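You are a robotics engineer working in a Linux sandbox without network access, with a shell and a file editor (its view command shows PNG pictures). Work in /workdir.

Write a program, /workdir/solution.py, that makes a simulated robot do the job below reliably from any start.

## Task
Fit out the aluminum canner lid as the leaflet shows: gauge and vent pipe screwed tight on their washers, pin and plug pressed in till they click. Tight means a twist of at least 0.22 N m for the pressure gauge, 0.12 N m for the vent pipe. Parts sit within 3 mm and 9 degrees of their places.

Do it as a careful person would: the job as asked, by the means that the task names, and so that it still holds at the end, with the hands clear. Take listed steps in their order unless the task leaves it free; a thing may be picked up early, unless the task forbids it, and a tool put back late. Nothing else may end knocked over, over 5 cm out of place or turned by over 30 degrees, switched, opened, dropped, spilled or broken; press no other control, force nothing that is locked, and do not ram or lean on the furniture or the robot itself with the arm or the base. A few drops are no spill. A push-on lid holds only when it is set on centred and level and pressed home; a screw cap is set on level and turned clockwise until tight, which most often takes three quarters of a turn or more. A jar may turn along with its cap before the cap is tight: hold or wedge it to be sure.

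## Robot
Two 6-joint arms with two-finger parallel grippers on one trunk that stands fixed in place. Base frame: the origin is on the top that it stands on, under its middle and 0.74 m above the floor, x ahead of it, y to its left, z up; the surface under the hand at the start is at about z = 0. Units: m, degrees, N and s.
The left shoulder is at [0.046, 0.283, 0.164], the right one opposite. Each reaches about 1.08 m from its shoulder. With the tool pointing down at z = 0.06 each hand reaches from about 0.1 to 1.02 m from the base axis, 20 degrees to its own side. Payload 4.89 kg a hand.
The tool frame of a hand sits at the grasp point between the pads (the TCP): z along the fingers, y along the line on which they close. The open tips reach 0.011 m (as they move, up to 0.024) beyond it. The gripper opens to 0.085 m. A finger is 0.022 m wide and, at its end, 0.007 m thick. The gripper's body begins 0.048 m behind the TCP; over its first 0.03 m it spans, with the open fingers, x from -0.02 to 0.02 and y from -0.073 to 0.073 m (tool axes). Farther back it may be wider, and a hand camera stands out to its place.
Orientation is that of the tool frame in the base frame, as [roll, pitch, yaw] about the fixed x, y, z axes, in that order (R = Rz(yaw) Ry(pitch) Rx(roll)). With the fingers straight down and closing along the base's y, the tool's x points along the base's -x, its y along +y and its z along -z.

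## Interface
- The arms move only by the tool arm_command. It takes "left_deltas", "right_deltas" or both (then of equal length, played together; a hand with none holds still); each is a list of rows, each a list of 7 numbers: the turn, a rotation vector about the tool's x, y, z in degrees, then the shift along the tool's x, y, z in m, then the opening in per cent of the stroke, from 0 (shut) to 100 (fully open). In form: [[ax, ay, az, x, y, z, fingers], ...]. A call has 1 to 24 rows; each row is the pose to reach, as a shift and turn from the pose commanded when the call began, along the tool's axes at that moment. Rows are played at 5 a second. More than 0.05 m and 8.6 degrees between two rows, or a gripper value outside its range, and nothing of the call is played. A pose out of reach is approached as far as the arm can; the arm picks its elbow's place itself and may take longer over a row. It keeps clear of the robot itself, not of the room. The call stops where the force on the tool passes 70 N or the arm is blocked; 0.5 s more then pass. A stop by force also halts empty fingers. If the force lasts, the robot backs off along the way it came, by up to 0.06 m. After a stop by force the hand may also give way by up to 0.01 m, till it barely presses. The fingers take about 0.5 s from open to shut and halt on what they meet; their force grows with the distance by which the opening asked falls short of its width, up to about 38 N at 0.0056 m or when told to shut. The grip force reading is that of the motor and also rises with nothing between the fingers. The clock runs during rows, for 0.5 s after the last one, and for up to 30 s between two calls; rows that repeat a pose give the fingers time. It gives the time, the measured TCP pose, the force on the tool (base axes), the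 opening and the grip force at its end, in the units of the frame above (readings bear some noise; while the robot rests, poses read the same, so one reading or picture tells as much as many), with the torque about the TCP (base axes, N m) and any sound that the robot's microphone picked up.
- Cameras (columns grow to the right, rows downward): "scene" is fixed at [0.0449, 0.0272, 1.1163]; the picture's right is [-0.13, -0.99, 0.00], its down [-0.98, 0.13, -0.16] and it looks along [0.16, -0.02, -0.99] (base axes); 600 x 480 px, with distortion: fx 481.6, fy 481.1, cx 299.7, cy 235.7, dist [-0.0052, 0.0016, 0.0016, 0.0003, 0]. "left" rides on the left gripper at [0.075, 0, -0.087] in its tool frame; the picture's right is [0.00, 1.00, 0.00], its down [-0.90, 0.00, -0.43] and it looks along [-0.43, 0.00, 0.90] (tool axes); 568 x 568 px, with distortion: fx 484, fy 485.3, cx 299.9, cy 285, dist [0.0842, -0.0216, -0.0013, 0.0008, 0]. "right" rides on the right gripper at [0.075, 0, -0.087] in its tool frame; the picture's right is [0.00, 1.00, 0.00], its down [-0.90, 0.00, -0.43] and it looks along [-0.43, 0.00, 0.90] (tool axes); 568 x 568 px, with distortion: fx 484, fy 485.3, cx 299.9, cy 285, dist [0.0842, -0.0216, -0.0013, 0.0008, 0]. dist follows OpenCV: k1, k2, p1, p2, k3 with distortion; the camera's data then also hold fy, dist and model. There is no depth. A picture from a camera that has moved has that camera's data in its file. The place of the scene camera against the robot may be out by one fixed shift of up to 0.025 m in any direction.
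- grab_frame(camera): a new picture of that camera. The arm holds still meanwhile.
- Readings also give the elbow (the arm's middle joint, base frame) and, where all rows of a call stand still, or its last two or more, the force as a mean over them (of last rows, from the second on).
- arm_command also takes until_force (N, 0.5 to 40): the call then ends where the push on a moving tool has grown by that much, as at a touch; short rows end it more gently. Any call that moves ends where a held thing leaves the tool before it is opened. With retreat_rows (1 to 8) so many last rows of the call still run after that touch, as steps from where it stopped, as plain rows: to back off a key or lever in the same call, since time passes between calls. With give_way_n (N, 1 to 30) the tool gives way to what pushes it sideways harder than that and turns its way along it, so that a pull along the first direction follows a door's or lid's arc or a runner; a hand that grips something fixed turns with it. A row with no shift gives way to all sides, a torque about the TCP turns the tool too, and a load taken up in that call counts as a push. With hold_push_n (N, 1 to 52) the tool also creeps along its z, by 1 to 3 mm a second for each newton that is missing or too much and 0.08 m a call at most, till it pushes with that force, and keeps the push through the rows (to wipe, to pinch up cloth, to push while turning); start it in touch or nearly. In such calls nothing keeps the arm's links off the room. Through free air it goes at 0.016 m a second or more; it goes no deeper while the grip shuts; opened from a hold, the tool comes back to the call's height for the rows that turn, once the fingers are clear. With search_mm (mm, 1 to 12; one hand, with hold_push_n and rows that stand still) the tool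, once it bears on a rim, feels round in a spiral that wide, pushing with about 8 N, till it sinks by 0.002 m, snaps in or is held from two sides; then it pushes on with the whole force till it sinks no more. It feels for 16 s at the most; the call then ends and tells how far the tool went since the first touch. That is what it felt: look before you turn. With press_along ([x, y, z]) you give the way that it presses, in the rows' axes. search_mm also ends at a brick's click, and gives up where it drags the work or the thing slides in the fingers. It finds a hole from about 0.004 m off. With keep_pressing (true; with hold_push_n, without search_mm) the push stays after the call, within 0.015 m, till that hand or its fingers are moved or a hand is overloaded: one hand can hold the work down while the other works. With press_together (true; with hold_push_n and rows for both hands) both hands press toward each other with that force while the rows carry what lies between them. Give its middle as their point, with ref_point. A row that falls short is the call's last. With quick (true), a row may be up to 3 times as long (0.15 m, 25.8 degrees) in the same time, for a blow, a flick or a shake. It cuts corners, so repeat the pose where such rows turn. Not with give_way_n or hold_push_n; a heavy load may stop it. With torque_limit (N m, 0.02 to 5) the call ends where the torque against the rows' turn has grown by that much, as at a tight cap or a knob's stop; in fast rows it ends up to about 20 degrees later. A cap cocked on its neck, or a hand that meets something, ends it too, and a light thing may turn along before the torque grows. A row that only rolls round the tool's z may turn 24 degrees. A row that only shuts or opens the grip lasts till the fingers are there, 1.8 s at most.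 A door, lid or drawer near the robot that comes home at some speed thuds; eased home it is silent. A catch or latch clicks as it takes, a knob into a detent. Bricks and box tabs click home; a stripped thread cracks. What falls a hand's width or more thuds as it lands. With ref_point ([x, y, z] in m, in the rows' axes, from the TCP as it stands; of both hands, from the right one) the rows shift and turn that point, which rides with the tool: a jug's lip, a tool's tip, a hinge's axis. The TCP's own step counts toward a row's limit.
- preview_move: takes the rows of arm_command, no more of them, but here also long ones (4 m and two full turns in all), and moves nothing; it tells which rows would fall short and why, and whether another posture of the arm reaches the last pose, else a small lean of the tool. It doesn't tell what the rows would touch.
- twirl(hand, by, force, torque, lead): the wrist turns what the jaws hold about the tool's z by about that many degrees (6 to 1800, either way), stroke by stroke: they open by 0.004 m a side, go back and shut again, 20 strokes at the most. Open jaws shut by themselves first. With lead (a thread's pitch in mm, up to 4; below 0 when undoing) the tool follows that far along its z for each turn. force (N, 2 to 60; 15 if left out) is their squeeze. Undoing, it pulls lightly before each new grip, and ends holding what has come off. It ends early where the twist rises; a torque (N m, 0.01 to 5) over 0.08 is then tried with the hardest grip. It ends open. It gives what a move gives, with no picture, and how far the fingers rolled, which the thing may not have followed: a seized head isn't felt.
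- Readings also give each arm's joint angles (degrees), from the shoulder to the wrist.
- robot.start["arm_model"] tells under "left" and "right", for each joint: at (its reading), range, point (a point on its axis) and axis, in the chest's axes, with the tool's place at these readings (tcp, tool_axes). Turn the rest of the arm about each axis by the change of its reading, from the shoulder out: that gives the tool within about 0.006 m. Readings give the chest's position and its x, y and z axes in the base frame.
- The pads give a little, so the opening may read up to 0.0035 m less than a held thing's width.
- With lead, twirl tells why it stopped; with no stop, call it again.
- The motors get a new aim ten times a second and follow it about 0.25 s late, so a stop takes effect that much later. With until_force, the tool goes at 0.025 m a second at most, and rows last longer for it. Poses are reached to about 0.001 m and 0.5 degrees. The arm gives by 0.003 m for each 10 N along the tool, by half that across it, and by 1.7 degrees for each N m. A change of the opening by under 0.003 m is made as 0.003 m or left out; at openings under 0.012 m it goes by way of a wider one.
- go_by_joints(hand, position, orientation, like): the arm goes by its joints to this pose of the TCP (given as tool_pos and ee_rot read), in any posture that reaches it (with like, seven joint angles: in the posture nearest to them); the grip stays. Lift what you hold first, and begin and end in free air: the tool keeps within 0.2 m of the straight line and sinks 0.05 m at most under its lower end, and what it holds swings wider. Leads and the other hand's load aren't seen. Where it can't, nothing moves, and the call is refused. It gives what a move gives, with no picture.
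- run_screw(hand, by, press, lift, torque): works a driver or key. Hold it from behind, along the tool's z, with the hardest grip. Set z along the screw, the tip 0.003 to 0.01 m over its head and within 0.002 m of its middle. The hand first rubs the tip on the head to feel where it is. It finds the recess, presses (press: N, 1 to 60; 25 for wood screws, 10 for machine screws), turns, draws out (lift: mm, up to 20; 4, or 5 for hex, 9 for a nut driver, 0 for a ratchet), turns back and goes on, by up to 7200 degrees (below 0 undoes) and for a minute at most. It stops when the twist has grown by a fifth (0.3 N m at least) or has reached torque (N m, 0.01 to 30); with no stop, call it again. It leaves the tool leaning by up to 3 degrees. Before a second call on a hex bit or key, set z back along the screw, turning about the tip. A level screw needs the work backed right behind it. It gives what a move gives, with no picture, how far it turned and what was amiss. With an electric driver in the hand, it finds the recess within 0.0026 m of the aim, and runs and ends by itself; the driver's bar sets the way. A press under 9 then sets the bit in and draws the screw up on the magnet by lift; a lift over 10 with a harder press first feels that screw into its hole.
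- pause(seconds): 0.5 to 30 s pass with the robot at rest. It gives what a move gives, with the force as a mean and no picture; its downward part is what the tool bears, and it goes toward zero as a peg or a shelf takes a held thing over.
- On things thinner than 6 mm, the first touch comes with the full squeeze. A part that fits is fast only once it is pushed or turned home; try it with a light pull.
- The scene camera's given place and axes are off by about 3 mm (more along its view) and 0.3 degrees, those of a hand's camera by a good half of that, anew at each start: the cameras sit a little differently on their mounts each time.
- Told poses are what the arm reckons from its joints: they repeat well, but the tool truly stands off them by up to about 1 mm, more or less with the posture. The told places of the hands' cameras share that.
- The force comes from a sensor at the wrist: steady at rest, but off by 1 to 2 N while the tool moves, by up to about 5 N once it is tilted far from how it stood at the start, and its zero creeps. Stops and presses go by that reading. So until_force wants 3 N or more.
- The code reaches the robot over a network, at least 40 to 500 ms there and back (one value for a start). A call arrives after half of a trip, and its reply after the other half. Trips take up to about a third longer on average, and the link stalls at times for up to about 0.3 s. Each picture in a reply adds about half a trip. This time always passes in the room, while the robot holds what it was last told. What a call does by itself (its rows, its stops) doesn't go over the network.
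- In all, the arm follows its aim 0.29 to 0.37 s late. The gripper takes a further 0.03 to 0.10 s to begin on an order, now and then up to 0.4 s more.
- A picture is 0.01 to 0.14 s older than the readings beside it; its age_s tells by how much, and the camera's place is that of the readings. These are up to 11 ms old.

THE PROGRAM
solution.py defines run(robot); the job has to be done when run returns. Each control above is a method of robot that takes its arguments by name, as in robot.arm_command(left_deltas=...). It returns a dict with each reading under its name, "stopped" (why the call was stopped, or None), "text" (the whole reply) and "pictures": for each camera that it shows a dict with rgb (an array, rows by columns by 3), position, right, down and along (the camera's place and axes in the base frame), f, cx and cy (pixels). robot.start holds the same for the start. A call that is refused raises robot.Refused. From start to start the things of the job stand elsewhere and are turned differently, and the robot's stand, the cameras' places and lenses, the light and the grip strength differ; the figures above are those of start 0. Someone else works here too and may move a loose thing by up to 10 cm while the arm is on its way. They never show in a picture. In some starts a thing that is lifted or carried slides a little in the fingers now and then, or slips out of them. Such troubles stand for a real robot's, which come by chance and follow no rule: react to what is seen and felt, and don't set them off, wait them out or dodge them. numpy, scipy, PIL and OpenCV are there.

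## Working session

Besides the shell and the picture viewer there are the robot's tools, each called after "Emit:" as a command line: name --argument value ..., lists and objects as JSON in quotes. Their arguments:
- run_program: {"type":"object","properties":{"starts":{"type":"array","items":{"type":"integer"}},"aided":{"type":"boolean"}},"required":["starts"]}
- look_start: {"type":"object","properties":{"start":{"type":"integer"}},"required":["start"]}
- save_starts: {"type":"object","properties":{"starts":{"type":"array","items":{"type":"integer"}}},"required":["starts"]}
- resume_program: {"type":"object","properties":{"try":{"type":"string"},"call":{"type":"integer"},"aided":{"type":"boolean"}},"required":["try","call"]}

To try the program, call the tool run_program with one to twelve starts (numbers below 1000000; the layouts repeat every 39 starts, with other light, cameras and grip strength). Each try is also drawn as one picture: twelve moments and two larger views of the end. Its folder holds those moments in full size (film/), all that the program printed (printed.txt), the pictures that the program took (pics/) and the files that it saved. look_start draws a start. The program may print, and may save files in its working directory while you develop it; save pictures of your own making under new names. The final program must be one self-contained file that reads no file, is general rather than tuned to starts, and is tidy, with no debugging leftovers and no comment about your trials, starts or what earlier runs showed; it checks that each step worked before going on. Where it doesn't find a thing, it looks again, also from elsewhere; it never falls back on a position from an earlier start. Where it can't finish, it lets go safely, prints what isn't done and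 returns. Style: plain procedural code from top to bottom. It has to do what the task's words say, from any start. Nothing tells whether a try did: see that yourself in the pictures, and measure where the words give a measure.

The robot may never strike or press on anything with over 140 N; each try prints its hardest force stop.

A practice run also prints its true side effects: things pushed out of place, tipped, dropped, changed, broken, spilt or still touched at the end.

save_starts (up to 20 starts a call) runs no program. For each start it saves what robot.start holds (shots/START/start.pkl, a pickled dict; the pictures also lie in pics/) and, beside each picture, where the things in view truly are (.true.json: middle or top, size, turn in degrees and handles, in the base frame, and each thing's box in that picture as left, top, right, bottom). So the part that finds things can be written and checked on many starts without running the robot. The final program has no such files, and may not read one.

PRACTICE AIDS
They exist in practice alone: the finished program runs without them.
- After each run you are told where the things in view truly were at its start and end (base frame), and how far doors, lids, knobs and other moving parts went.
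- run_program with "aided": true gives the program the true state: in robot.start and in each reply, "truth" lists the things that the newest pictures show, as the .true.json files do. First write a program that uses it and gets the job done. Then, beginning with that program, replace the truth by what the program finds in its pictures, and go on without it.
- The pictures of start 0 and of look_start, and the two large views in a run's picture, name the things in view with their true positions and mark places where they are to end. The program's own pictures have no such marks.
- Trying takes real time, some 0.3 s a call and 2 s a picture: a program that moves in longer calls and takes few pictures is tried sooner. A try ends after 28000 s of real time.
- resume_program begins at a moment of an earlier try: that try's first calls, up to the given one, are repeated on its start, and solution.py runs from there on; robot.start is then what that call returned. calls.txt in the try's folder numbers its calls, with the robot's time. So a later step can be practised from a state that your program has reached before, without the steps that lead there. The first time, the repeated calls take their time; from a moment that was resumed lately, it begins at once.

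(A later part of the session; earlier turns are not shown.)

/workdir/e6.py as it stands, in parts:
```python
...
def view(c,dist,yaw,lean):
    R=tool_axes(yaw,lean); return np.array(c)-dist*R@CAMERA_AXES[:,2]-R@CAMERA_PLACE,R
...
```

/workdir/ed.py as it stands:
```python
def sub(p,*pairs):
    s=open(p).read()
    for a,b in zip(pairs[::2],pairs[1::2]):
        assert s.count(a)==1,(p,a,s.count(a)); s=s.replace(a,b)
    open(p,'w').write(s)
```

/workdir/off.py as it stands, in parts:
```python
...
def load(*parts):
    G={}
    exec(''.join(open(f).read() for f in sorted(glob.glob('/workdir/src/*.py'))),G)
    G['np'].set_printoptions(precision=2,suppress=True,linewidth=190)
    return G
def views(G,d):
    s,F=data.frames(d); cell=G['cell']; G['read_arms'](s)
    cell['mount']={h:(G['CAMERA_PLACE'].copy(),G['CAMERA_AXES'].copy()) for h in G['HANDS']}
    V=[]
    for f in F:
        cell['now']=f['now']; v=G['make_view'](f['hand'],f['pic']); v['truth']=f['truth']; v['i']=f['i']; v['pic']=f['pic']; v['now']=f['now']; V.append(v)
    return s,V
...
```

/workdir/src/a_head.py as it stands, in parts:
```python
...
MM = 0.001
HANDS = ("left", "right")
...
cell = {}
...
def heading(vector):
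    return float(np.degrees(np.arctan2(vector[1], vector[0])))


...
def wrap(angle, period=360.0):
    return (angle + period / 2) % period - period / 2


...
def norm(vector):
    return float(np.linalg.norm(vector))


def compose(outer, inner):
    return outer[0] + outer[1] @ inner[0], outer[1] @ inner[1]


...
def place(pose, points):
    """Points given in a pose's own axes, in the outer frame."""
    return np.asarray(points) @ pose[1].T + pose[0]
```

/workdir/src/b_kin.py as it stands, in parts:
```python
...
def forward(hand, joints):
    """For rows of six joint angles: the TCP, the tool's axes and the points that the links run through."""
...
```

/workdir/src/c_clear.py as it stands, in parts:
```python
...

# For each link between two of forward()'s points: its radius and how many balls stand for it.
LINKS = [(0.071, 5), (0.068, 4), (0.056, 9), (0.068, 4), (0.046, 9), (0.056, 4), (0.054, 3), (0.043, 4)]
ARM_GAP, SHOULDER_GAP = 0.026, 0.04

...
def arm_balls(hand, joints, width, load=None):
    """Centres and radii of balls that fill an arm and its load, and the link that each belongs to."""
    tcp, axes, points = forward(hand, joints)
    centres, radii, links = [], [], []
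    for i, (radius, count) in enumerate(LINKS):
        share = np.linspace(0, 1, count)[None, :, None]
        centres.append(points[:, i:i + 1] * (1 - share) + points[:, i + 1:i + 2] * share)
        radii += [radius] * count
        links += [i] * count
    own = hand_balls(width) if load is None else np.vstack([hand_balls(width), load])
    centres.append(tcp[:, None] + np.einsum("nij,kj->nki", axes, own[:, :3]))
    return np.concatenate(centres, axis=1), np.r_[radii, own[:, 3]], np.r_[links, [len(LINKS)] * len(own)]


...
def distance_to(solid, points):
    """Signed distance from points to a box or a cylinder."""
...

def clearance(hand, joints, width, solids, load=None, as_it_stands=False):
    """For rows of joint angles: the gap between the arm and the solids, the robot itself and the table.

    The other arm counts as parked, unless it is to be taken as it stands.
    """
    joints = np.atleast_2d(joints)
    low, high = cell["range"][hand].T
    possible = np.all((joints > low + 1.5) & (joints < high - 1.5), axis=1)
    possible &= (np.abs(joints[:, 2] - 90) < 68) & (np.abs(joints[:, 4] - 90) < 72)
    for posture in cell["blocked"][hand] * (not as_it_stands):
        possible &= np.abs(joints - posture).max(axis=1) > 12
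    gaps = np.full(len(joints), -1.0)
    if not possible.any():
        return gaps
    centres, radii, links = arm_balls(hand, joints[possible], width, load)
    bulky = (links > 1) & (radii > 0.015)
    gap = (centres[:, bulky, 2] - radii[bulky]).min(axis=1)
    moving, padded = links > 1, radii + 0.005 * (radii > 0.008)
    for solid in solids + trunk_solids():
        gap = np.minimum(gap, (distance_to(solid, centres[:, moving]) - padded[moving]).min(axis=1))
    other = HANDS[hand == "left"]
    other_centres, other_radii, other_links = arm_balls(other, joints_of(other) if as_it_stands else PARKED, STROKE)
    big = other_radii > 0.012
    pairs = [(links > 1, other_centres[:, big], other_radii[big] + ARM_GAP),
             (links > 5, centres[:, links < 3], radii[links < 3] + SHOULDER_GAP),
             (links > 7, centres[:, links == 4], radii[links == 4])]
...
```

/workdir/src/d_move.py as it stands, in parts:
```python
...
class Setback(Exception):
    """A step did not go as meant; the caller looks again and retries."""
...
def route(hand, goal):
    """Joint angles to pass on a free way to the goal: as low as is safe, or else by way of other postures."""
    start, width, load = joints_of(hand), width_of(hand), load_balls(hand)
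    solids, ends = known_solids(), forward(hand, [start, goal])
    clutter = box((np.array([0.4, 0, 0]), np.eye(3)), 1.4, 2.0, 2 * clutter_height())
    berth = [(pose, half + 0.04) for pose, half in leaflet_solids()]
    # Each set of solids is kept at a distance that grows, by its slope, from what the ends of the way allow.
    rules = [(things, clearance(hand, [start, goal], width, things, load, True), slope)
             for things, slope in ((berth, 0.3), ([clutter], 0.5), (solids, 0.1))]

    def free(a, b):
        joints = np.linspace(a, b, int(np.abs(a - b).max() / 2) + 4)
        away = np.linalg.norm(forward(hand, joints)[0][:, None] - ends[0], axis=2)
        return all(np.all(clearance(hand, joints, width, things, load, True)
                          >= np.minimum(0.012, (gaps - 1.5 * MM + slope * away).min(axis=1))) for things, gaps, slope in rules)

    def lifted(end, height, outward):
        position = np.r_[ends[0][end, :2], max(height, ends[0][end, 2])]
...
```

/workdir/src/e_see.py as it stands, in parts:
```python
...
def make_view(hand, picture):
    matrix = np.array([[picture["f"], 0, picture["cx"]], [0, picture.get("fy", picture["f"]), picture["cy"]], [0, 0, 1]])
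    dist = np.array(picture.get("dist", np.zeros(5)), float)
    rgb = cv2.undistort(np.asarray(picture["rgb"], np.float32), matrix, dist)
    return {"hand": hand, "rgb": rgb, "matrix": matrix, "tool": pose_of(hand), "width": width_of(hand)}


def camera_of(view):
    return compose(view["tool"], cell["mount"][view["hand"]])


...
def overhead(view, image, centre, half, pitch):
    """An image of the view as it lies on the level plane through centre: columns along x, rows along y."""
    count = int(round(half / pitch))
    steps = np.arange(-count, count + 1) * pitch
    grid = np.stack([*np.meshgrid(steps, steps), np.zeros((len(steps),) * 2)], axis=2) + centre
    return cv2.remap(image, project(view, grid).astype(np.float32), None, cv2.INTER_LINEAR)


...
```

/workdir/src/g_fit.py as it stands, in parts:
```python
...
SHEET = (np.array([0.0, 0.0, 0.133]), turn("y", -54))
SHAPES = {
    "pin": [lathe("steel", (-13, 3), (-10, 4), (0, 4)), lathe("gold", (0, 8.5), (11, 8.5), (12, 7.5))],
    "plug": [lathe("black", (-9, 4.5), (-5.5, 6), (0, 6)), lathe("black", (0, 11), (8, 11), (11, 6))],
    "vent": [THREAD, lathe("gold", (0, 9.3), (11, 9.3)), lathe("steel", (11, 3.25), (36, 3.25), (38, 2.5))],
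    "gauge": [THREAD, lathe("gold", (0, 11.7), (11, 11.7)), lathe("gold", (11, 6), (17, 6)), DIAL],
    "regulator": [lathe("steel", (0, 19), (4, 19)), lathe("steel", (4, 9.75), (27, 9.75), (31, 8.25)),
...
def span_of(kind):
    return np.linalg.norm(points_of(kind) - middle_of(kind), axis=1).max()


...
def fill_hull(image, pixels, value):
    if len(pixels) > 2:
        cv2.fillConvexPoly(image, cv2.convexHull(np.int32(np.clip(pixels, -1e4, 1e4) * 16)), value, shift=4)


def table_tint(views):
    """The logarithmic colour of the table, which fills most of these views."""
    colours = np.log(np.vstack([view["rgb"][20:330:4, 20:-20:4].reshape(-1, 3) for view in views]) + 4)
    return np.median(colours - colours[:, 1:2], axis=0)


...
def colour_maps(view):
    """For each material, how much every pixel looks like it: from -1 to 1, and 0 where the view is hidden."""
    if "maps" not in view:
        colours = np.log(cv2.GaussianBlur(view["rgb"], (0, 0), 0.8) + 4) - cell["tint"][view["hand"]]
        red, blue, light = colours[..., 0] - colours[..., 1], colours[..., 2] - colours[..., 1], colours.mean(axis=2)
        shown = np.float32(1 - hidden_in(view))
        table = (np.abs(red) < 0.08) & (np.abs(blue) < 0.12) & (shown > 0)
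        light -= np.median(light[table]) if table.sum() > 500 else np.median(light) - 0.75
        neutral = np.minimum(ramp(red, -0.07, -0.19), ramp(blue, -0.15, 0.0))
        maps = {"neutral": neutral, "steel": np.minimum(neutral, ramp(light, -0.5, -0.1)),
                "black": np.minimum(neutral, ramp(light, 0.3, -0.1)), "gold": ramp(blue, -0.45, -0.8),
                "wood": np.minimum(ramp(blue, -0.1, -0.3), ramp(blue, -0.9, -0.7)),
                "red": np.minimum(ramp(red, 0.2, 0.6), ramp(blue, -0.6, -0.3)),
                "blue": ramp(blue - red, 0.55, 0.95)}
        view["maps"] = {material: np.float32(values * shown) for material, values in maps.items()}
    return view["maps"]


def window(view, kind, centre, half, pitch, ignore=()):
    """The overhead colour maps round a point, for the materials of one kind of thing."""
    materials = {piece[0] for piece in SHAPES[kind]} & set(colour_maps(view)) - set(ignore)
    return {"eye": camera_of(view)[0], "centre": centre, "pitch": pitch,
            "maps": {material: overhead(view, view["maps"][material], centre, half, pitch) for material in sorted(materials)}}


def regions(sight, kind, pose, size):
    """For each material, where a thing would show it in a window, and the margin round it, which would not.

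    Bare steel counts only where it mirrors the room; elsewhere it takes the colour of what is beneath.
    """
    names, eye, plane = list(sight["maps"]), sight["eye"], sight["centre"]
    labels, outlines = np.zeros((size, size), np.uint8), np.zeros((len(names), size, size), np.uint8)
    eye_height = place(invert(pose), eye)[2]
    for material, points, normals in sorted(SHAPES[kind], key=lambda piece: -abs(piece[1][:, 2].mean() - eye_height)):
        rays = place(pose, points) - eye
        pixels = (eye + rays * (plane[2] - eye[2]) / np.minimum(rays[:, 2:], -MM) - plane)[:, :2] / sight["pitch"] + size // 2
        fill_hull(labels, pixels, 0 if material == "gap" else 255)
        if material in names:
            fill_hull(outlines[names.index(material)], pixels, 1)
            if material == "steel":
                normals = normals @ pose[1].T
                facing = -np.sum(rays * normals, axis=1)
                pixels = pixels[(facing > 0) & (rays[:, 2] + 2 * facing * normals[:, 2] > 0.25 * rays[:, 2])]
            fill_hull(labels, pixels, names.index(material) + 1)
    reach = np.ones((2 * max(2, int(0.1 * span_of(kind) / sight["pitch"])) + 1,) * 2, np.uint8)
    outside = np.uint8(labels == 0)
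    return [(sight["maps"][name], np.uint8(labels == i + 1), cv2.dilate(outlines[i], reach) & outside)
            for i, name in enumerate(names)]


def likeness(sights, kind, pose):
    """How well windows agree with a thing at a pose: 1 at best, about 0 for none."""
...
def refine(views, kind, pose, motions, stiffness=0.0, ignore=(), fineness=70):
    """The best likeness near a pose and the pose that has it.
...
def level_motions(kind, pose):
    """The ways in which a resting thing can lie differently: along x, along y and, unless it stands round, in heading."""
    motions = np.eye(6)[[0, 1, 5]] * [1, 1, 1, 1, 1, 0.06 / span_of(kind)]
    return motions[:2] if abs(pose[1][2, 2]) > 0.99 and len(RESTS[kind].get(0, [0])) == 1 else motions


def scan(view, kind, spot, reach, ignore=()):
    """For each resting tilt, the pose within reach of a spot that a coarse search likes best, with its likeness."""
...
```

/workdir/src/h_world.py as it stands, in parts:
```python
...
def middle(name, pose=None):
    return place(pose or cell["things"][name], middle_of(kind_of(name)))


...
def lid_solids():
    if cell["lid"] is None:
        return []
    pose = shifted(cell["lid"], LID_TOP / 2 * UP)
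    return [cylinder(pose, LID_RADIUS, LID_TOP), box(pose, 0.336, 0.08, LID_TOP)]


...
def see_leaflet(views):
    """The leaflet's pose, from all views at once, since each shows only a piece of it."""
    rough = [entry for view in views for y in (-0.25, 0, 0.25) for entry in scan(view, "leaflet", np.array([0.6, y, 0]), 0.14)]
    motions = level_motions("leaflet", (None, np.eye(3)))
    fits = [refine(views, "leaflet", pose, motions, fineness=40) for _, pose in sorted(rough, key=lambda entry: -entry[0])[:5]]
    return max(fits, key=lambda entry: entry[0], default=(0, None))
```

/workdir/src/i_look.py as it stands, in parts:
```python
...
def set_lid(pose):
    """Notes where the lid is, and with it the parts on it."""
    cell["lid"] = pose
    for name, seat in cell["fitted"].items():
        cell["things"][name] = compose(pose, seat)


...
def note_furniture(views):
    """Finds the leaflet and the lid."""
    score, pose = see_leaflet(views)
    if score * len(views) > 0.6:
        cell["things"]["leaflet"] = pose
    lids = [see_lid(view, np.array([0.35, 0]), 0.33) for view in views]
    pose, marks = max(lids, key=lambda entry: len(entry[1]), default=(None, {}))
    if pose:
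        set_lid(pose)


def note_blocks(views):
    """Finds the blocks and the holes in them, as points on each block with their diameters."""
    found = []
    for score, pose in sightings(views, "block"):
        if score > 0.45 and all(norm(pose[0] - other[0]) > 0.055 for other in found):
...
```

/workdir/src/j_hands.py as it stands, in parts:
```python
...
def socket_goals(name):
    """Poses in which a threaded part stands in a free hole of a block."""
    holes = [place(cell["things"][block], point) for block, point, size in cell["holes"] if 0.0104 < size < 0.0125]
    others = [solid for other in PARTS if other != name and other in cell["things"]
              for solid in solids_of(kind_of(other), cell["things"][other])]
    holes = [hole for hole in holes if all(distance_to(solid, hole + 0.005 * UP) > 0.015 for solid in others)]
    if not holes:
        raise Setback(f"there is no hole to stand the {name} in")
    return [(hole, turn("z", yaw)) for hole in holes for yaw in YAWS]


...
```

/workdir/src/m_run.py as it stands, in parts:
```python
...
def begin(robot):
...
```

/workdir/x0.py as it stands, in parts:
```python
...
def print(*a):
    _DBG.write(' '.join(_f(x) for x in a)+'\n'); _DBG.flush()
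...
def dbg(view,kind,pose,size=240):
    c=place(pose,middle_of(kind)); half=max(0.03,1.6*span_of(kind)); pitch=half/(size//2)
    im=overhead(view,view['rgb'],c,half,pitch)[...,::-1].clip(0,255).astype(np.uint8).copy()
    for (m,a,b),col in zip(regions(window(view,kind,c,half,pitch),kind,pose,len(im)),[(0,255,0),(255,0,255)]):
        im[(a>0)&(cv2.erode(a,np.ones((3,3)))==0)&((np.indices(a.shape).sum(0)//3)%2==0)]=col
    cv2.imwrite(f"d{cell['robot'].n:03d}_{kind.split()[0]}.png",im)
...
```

```bash
cd /workdir && python3 - <<'E'
from ed import sub
sub('src/c_clear.py','''# For each link between two of forward()'s points: its radius and how many balls stand for it.
LINKS = [(0.071, 5), (0.068, 4), (0.056, 9), (0.068, 4), (0.046, 9), (0.056, 4), (0.054, 3), (0.043, 4)]
''','''# For each link between two of forward()'s points: its radius, how many balls stand for it, and the shares of that
# way at which the first and the last one sit, since the upper arm and the forearm reach past their joints.
LINKS = [(0.071, 5, 0, 1), (0.068, 4, 0, 1), (0.056, 10, -0.09, 1), (0.068, 4, 0, 1), (0.046, 10, 0, 1.1),
         (0.056, 4, 0, 1), (0.054, 3, 0, 1), (0.043, 4, 0, 1)]
''','''    for i, (radius, count) in enumerate(LINKS):
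        share = np.linspace(0, 1, count)[None, :, None]''','''    for i, (radius, count, first, last) in enumerate(LINKS):
        share = np.linspace(first, last, count)[None, :, None]''',
'load=None, as_it_stands=False):','load=None, as_it_stands=False, first_link=2):',
'moving, padded = links > 1,','moving, padded = links >= first_link,')
sub('src/d_move.py','''    rules = [(things, clearance(hand, [start, goal], width, things, load, True), slope)
             for things, slope in ((berth, 0.3), ([clutter], 0.5), (solids, 0.1))]
''','''    rules = [(things, link, clearance(hand, [start, goal], width, things, load, True, link), slope)
             for things, link, slope in ((berth, 2, 0.3), ([clutter], 3, 0.5), (solids, 2, 0.1))]
''','''        return all(np.all(clearance(hand, joints, width, things, load, True)
                          >= np.minimum(0.012, (gaps - 1.5 * MM + slope * away).min(axis=1))) for things, gaps, slope in rules)
''','''        return all(np.all(clearance(hand, joints, width, things, load, True, link)
                          >= np.minimum(0.012, (gaps - 1.5 * MM + slope * away).min(axis=1)))
                   for things, link, gaps, slope in rules)
''')
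sub('src/j_hands.py','''    """Poses in which a threaded part stands in a free hole of a block."""
''','''    """Poses in which a threaded part stands in a free hole of a block; the gauge keeps out of the shoulders' sweep."""
''','''    if not holes:
        raise Setback(f"there is no hole''','''    holes = [hole for hole in holes if name != "gauge" or all(norm((hole - base)[:2]) > 0.225 for base in cell["base"].values())]
    if not holes:
        raise Setback(f"there is no hole''')
sub('src/h_world.py','''    """The leaflet's pose, from all views at once, since each shows only a piece of it."""
    rough = [entry for view in views for y in (-0.25, 0, 0.25) for entry in scan(view, "leaflet", np.array([0.6, y, 0]), 0.14)]
    motions = level_motions("leaflet", (None, np.eye(3)))
    fits = [refine(views, "leaflet", pose, motions, fineness=40) for _, pose in sorted(rough, key=lambda entry: -entry[0])[:5]]
    return max(fits, key=lambda entry: entry[0], default=(0, None))''','''    """The likeness and pose of the leaflet, from the three views that show most of it. It stands clear of the lid."""
    rough = [entry for view in views for y in (-0.25, 0, 0.25) for entry in scan(view, "leaflet", np.array([0.6, y, 0]), 0.14)]
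    fits, span = [], span_of("leaflet")
    for _, pose in sorted(rough, key=lambda entry: -entry[0])[:8]:
        scores = [likeness([window(view, "leaflet", middle("leaflet", pose), 2 * span, span / 40)], "leaflet", pose) for view in views]
        score, pose = refine([views[i] for i in np.argsort(scores)[-3:]], "leaflet", pose, level_motions("leaflet", pose), fineness=40)
        foot = place(compose(pose, SHEET), np.linspace([-0.164, -0.2, 0], [-0.164, 0.2, 0], 9))
        if all(distance_to(solid, foot).min() > 0 for solid in lid_solids()[:1]):
            fits.append((score, pose))
    return max(fits, key=lambda entry: entry[0], default=(0, None))''')
sub('src/i_look.py','''    """Finds the leaflet and the lid."""
    score, pose = see_leaflet(views)
    if score * len(views) > 0.6:
        cell["things"]["leaflet"] = pose
''','''    """Finds the lid and the leaflet."""
''','''    if pose:
        set_lid(pose)


def note_blocks''','''    if pose:
        set_lid(pose)
    score, pose = see_leaflet(views)
    if score > 0.2:
        cell["things"]["leaflet"] = pose


def note_blocks''')
E
cat > t32.py <<'E'
import off,numpy as np,cv2,logs,pickle,glob,sys
G=off.load(); globals().update({k:v for k,v in G.items() if not k.startswith('__')})
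DB=pickle.load(open('db.pkl','rb')); seen=set()
for d in sorted(glob.glob(sys.argv[1]))[::-1]:
    s=int(d.split('start')[1])%39
    if s in seen: continue
    seen.add(s); L=logs.load(d)
    class R: start=L[0][2]
    begin(R); V=[]
    for n,k,r in L:
        if n=='grab_frame': V.append(make_view(k['camera'],r['pictures'][k['camera']]))
        else: cell['now']=r
        if len(V)==8: break
    cell["tint"] = {hand: table_tint([view for view in V if view["hand"] == hand]) for hand in HANDS}
    note_furniture(V); sc,p=see_leaflet(V); t=[t for t in DB[s] if t['name']=='leaflet'][0]
    print(s,round(sc,2),np.r_[((p[0]-t['centre'])@p[1])[:2]*1e3,wrap(heading(p[1][:,0])-t['yaw']-90)].round().astype(int).tolist(),end=' | ',flush=True)
E
python3 t32.py 'runs/03[123]_*' & (python3 pe.py $(seq 0 19) > v/pe_0.txt); wait; echo; grep -E "FAIL" v/pe_0.txt
```

```text
4 0.48 [7, 0, 0] | 25 0.46 [5, -1, 0] | 24 0.51 [5, 0, 0] | 21 0.4 [5, 3, 0] | 20 0.52 [4, 0, 1] | 19 0.45 [7, -28, 0] | 14 0.48 [4, -1, -1] | 0 0.59 [4, 0, -1] | 9 0.55 [6, -1, 0] | 8 0.47 [4, -3, 0] | 5 0.5 [2, -1, 1] | 32 0.42 [5, 1, 0] | 3 0.56 [5, 0, 0] | 23 0.47 [6, -1, 0] | 2 0.63 [4, -4, 0] | 18 0.46 [5, -1, 0] | 16 0.57 [4, 0, -1] | 15 0.49 [4, -1, -1] | 13 0.49 [6, -28, -1] | 12 0.44 [6, -13, 0] | 17 0.53 [4, -3, 0] | 11 0.49 [4, 0, 0] | 10 0.42 [8, -1, 0] | 
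```

```bash
cd /workdir && sed -i 's/    if score > 0.2:\n        cell\["things"\]\["leaflet"\]//' src/i_look.py && python3 - <<'E'
from ed import sub
sub('src/i_look.py','    if score > 0.2:\n','    if score > 0.3:\n')
E
(python3 pe.py $(seq 20 38) > v/pe_1.txt) & cat > t33.py <<'E'
import off,numpy as np,cv2,logs,pickle,glob,sys,re
G=off.load(); globals().update({k:v for k,v in G.items() if not k.startswith('__')})
cases=[]; ims=[]
for d in sorted(glob.glob('runs/033_*')):
    sts=sorted(glob.glob(d+'/state_*'),key=lambda f:int(f.split('_')[-1][:-4]))
    if not sts: continue
    st=pickle.load(open(sts[0],'rb')); cell.update(st); L=logs.load(d); V=[]
    for i,(n,k,r) in enumerate(L):
        if n=='grab_frame': v=make_view(k['camera'],r['pictures'][k['camera']]); v['i']=i; v['truth']=r['truth']; V.append(v)
        else: cell['now']=r
    drops=[i for i,(n,k,r) in enumerate(L) if n=='pause']; names=re.findall(r'DROP (\w+)',open(d+'/dbg.txt').read()); ps=re.findall(r'DROP.*\n  -> (.*)',open(d+'/dbg.txt').read())
    for i,name,t in zip(drops,names,ps):
        t=eval(t)
        if not t: continue
        vs=[v for v in V if v['i']>i][1:3]
        t=min([u for u in vs[1]['truth'] if u['name']==t['name']] or [t],key=lambda u:norm(np.array(u['centre'])-t['centre']))
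        cases.append(dict(run=d[5:],kind=name,truth=t,views=vs,survey=V[-8:],state=st))
        if name=='gauge' or name=='ring' and len([c for c in cases if c['kind']=='ring'])%2:
            for v in vs:
                im=overhead(v,v['rgb'],np.array(t['centre']),0.06,0.06/95)[...,::-1].clip(0,255).astype(np.uint8).copy(); cv2.putText(im,f"{d[14:]} t{t['tilt']}",(3,14),0,0.5,(0,255,0),1); ims.append(im)
pickle.dump(cases,open('dcases.pkl','wb'))
ims=ims[:24]; ims+=[0*ims[0]]*(-len(ims)%8); cv2.imwrite('v/a.png',np.vstack([np.hstack(ims[i:i+8]) for i in range(0,len(ims),8)]))
E
python3 t33.py; wait; grep FAIL v/pe_1.txt
```

```text
(no output)
```

View /workdir/v/a.png

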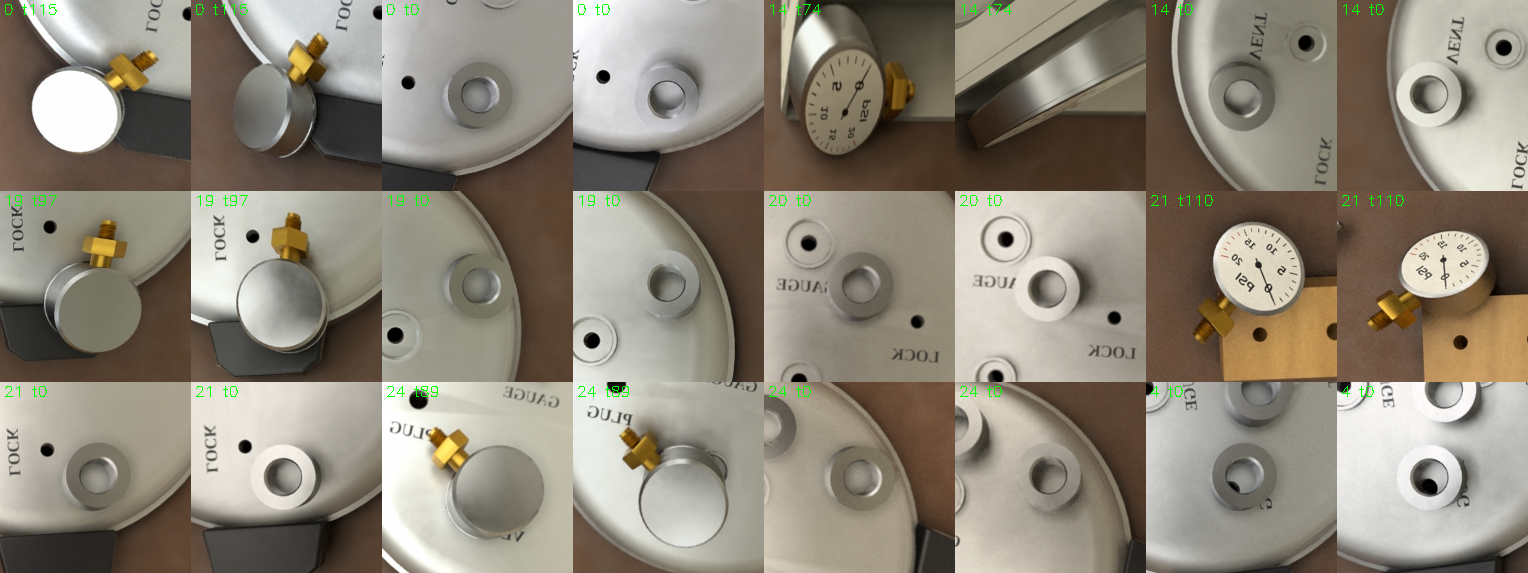

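```bash
cd /workdir && grep -c . v/pe_1.txt; grep -n "ignore\|unseen_on" src/*.py | grep -v "#D" | cut -c1-170; cp -r src old/src_033; python3 - <<'E'
from ed import sub
sub('src/g_fit.py','''        view["maps"] = {material: np.float32(values * shown) for material, values in maps.items()}
''','''        view["maps"] = {material: np.float32(values * shown) for material, values in maps.items()}
        view["light"] = np.float32(light)
''','''def window(view, kind, centre, half, pitch, ignore=()):
    """The overhead colour maps round a point, for the materials of one kind of thing."""
    materials = {piece[0] for piece in SHAPES[kind]} & set(colour_maps(view)) - set(ignore)
    return {"eye": camera_of(view)[0], "centre": centre, "pitch": pitch,
            "maps": {material: overhead(view, view["maps"][material], centre, half, pitch) for material in sorted(materials)}}
''','''def window(view, kind, centre, half, pitch, steel="colour"):
    """The overhead maps round a point, for the materials of one kind of thing. Steel is told by "colour", "edges" or not at all."""
    materials = {piece[0] for piece in SHAPES[kind]} & set(colour_maps(view))
    maps = {material: overhead(view, view["maps"][material], centre, half, pitch) for material in sorted(materials)}
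    if steel != "colour" and maps.pop("steel", None) is not None and steel == "edges":
        blur = max(0.025 * span_of(kind) / pitch, 0.6)
        slope = blur * np.hypot(*np.gradient(cv2.GaussianBlur(overhead(view, view["light"], centre, half, pitch), (0, 0), blur)))
        maps["edges"] = np.float32(3 * slope / (slope + 0.02) - 1.5)
    return {"eye": camera_of(view)[0], "centre": centre, "pitch": pitch, "maps": maps}
''','''    names, eye, plane = list(sight["maps"]), sight["eye"], sight["centre"]
    labels, outlines = np.zeros((size, size), np.uint8), np.zeros((len(names), size, size), np.uint8)
''','''    names, eye, plane = [name for name in sight["maps"] if name != "edges"], sight["eye"], sight["centre"]
    labels, edges, *outlines = np.zeros((len(names) + 2, size, size), np.uint8)
''','''        fill_hull(labels, pixels, 0 if material == "gap" else 255)
''','''        fill_hull(labels, pixels, 0 if material == "gap" else 255)
        if "edges" in sight["maps"]:
            trace_edges(edges, material, pixels, np.sum(rays * (normals @ pose[1].T), axis=1) < 0)
''','''    return [(sight["maps"][name], np.uint8(labels == i + 1), cv2.dilate(outlines[i], reach) & outside)
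            for i, name in enumerate(names)]
''','''    parts = [(sight["maps"][name], np.uint8(labels == i + 1), cv2.dilate(outlines[i], reach) & outside)
             for i, name in enumerate(names)]
    if "edges" in sight["maps"]:
        parts.append((sight["maps"]["edges"], edges, cv2.dilate(edges, reach) - cv2.dilate(edges, reach[::2, ::2])))
    return parts
''')
E
grep -n "def lathe" -A10 src/g_fit.py | head -12
```

```text
19
src/b_kin.py:51:    with np.errstate(invalid="ignore"):
src/g_fit.py:131:def window(view, kind, centre, half, pitch, ignore=()):
src/g_fit.py:133:    materials = {piece[0] for piece in SHAPES[kind]} & set(colour_maps(view)) - set(ignore)
src/g_fit.py:173:def refine(views, kind, pose, motions, stiffness=0.0, ignore=(), fineness=70):
src/g_fit.py:179:    sights = [window(view, kind, middle, 2 * span, span / fineness, ignore) for view in views]
src/g_fit.py:202:def scan(view, kind, spot, reach, ignore=()):
src/g_fit.py:208:        sight, best = window(view, kind, centre, 2 * span + reach, pitch, ignore), (0.0, None)
src/h_world.py:117:def unseen_on(spot):
src/h_world.py:143:            if not on_handle and (not unseen_on(spot) or on_lid and material != "steel"):
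src/h_world.py:144:                rough += [(*entry, view, unseen_on(spot)) for entry in scan(view, kind, spot, reach, unseen_on(spot))]
src/h_world.py:146:    for score, pose, view, ignore in sorted(rough, key=lambda entry: -entry[0]):
src/h_world.py:148:            found.append(refine([view], kind, pose, level_motions(kind, pose), ignore=ignore, fineness=35))
src/h_world.py:154:    return refine(views, "seated " + kind, pose, np.eye(6)[:2], ignore=("steel",))
src/i_look.py:72:    found = [(score - 0.15 * bool(unseen_on(support(pose[0]))), kind, pose) for kind in sorted({kind_of(name) for name in names})
src/i_look.py:155:    ignore, views = unseen_on(spot), [look_at(point, without=[name])]
src/i_look.py:156:    rough = scan(views[0], kind, spot, 0.025, ignore)
src/i_look.py:163:    score, pose = max((refine(views, kind, pose, level_motions(kind, pose), ignore=ignore) for _, pose in rough), key=lambda entry: entry[0])
src/i_look.py:166:    loose_score, loose = refine(views, kind, pose, tipping, 2e-4, ignore)
src/k_take.py:43:    score, seen = refine([snap(hand)], kind, pose, level_motions(kind, pose), ignore=unseen_on(support(pose[0])))
5:def lathe(material, *outline):
6-    """A convex round piece from (height, radius) pairs in mm: material, points and the surface normals there."""
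7-    outline = np.array([(outline[0][0], 0), *outline, (outline[-1][0], 0)]) * MM
8-    spokes = np.array([direction(angle) for angle in range(0, 360, 15)])
9-    points, normals = [], []
10-    for a, b in zip(outline, outline[1:]):
11-        rise, spread = (b - a) / norm(b - a)
12-        points += [a[0] * UP + a[1] * spokes, b[0] * UP + b[1] * spokes]
13-        normals += [rise * spokes - spread * UP] * 2
14-    return material, np.vstack(points), np.vstack(normals)
15-
```

```bash
cd /workdir && ls src old && wc -l src/*.py && diff old/src_033/g_fit.py src/g_fit.py
```

```text
old:
src_0
src_033

src:
a_head.py
b_kin.py
c_clear.py
d_move.py
e_see.py
f_lid.py
g_fit.py
h_world.py
i_look.py
j_hands.py
k_take.py
l_seat.py
m_run.py
   72 src/a_head.py
   65 src/b_kin.py
  103 src/c_clear.py
  174 src/d_move.py
   61 src/e_see.py
   88 src/f_lid.py
  231 src/g_fit.py
  167 src/h_world.py
  187 src/i_look.py
  182 src/j_hands.py
  232 src/k_take.py
  181 src/l_seat.py
   88 src/m_run.py
 1831 total
127a128
>         view["light"] = np.float32(light)
131,135c132,140
< def window(view, kind, centre, half, pitch, ignore=()):
<     """The overhead colour maps round a point, for the materials of one kind of thing."""
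<     materials = {piece[0] for piece in SHAPES[kind]} & set(colour_maps(view)) - set(ignore)
<     return {"eye": camera_of(view)[0], "centre": centre, "pitch": pitch,
<             "maps": {material: overhead(view, view["maps"][material], centre, half, pitch) for material in sorted(materials)}}
---
> def window(view, kind, centre, half, pitch, steel="colour"):
>     """The overhead maps round a point, for the materials of one kind of thing. Steel is told by "colour", "edges" or not at all."""
>     materials = {piece[0] for piece in SHAPES[kind]} & set(colour_maps(view))
>     maps = {material: overhead(view, view["maps"][material], centre, half, pitch) for material in sorted(materials)}
>     if steel != "colour" and maps.pop("steel", None) is not None and steel == "edges":
>         blur = max(0.025 * span_of(kind) / pitch, 0.6)
>         slope = blur * np.hypot(*np.gradient(cv2.GaussianBlur(overhead(view, view["light"], centre, half, pitch), (0, 0), blur)))
>         maps["edges"] = np.float32(3 * slope / (slope + 0.02) - 1.5)
>     return {"eye": camera_of(view)[0], "centre": centre, "pitch": pitch, "maps": maps}
143,144c148,149
<     names, eye, plane = list(sight["maps"]), sight["eye"], sight["centre"]
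<     labels, outlines = np.zeros((size, size), np.uint8), np.zeros((len(names), size, size), np.uint8)
---
>     names, eye, plane = [name for name in sight["maps"] if name != "edges"], sight["eye"], sight["centre"]
>     labels, edges, *outlines = np.zeros((len(names) + 2, size, size), np.uint8)
149a155,156
>         if "edges" in sight["maps"]:
>             trace_edges(edges, material, pixels, np.sum(rays * (normals @ pose[1].T), axis=1) < 0)
159,160c166,170
<     return [(sight["maps"][name], np.uint8(labels == i + 1), cv2.dilate(outlines[i], reach) & outside)
<             for i, name in enumerate(names)]
---
>     parts = [(sight["maps"][name], np.uint8(labels == i + 1), cv2.dilate(outlines[i], reach) & outside)
>              for i, name in enumerate(names)]
>     if "edges" in sight["maps"]:
>         parts.append((sight["maps"]["edges"], edges, cv2.dilate(edges, reach) - cv2.dilate(edges, reach[::2, ::2])))
>     return parts
```

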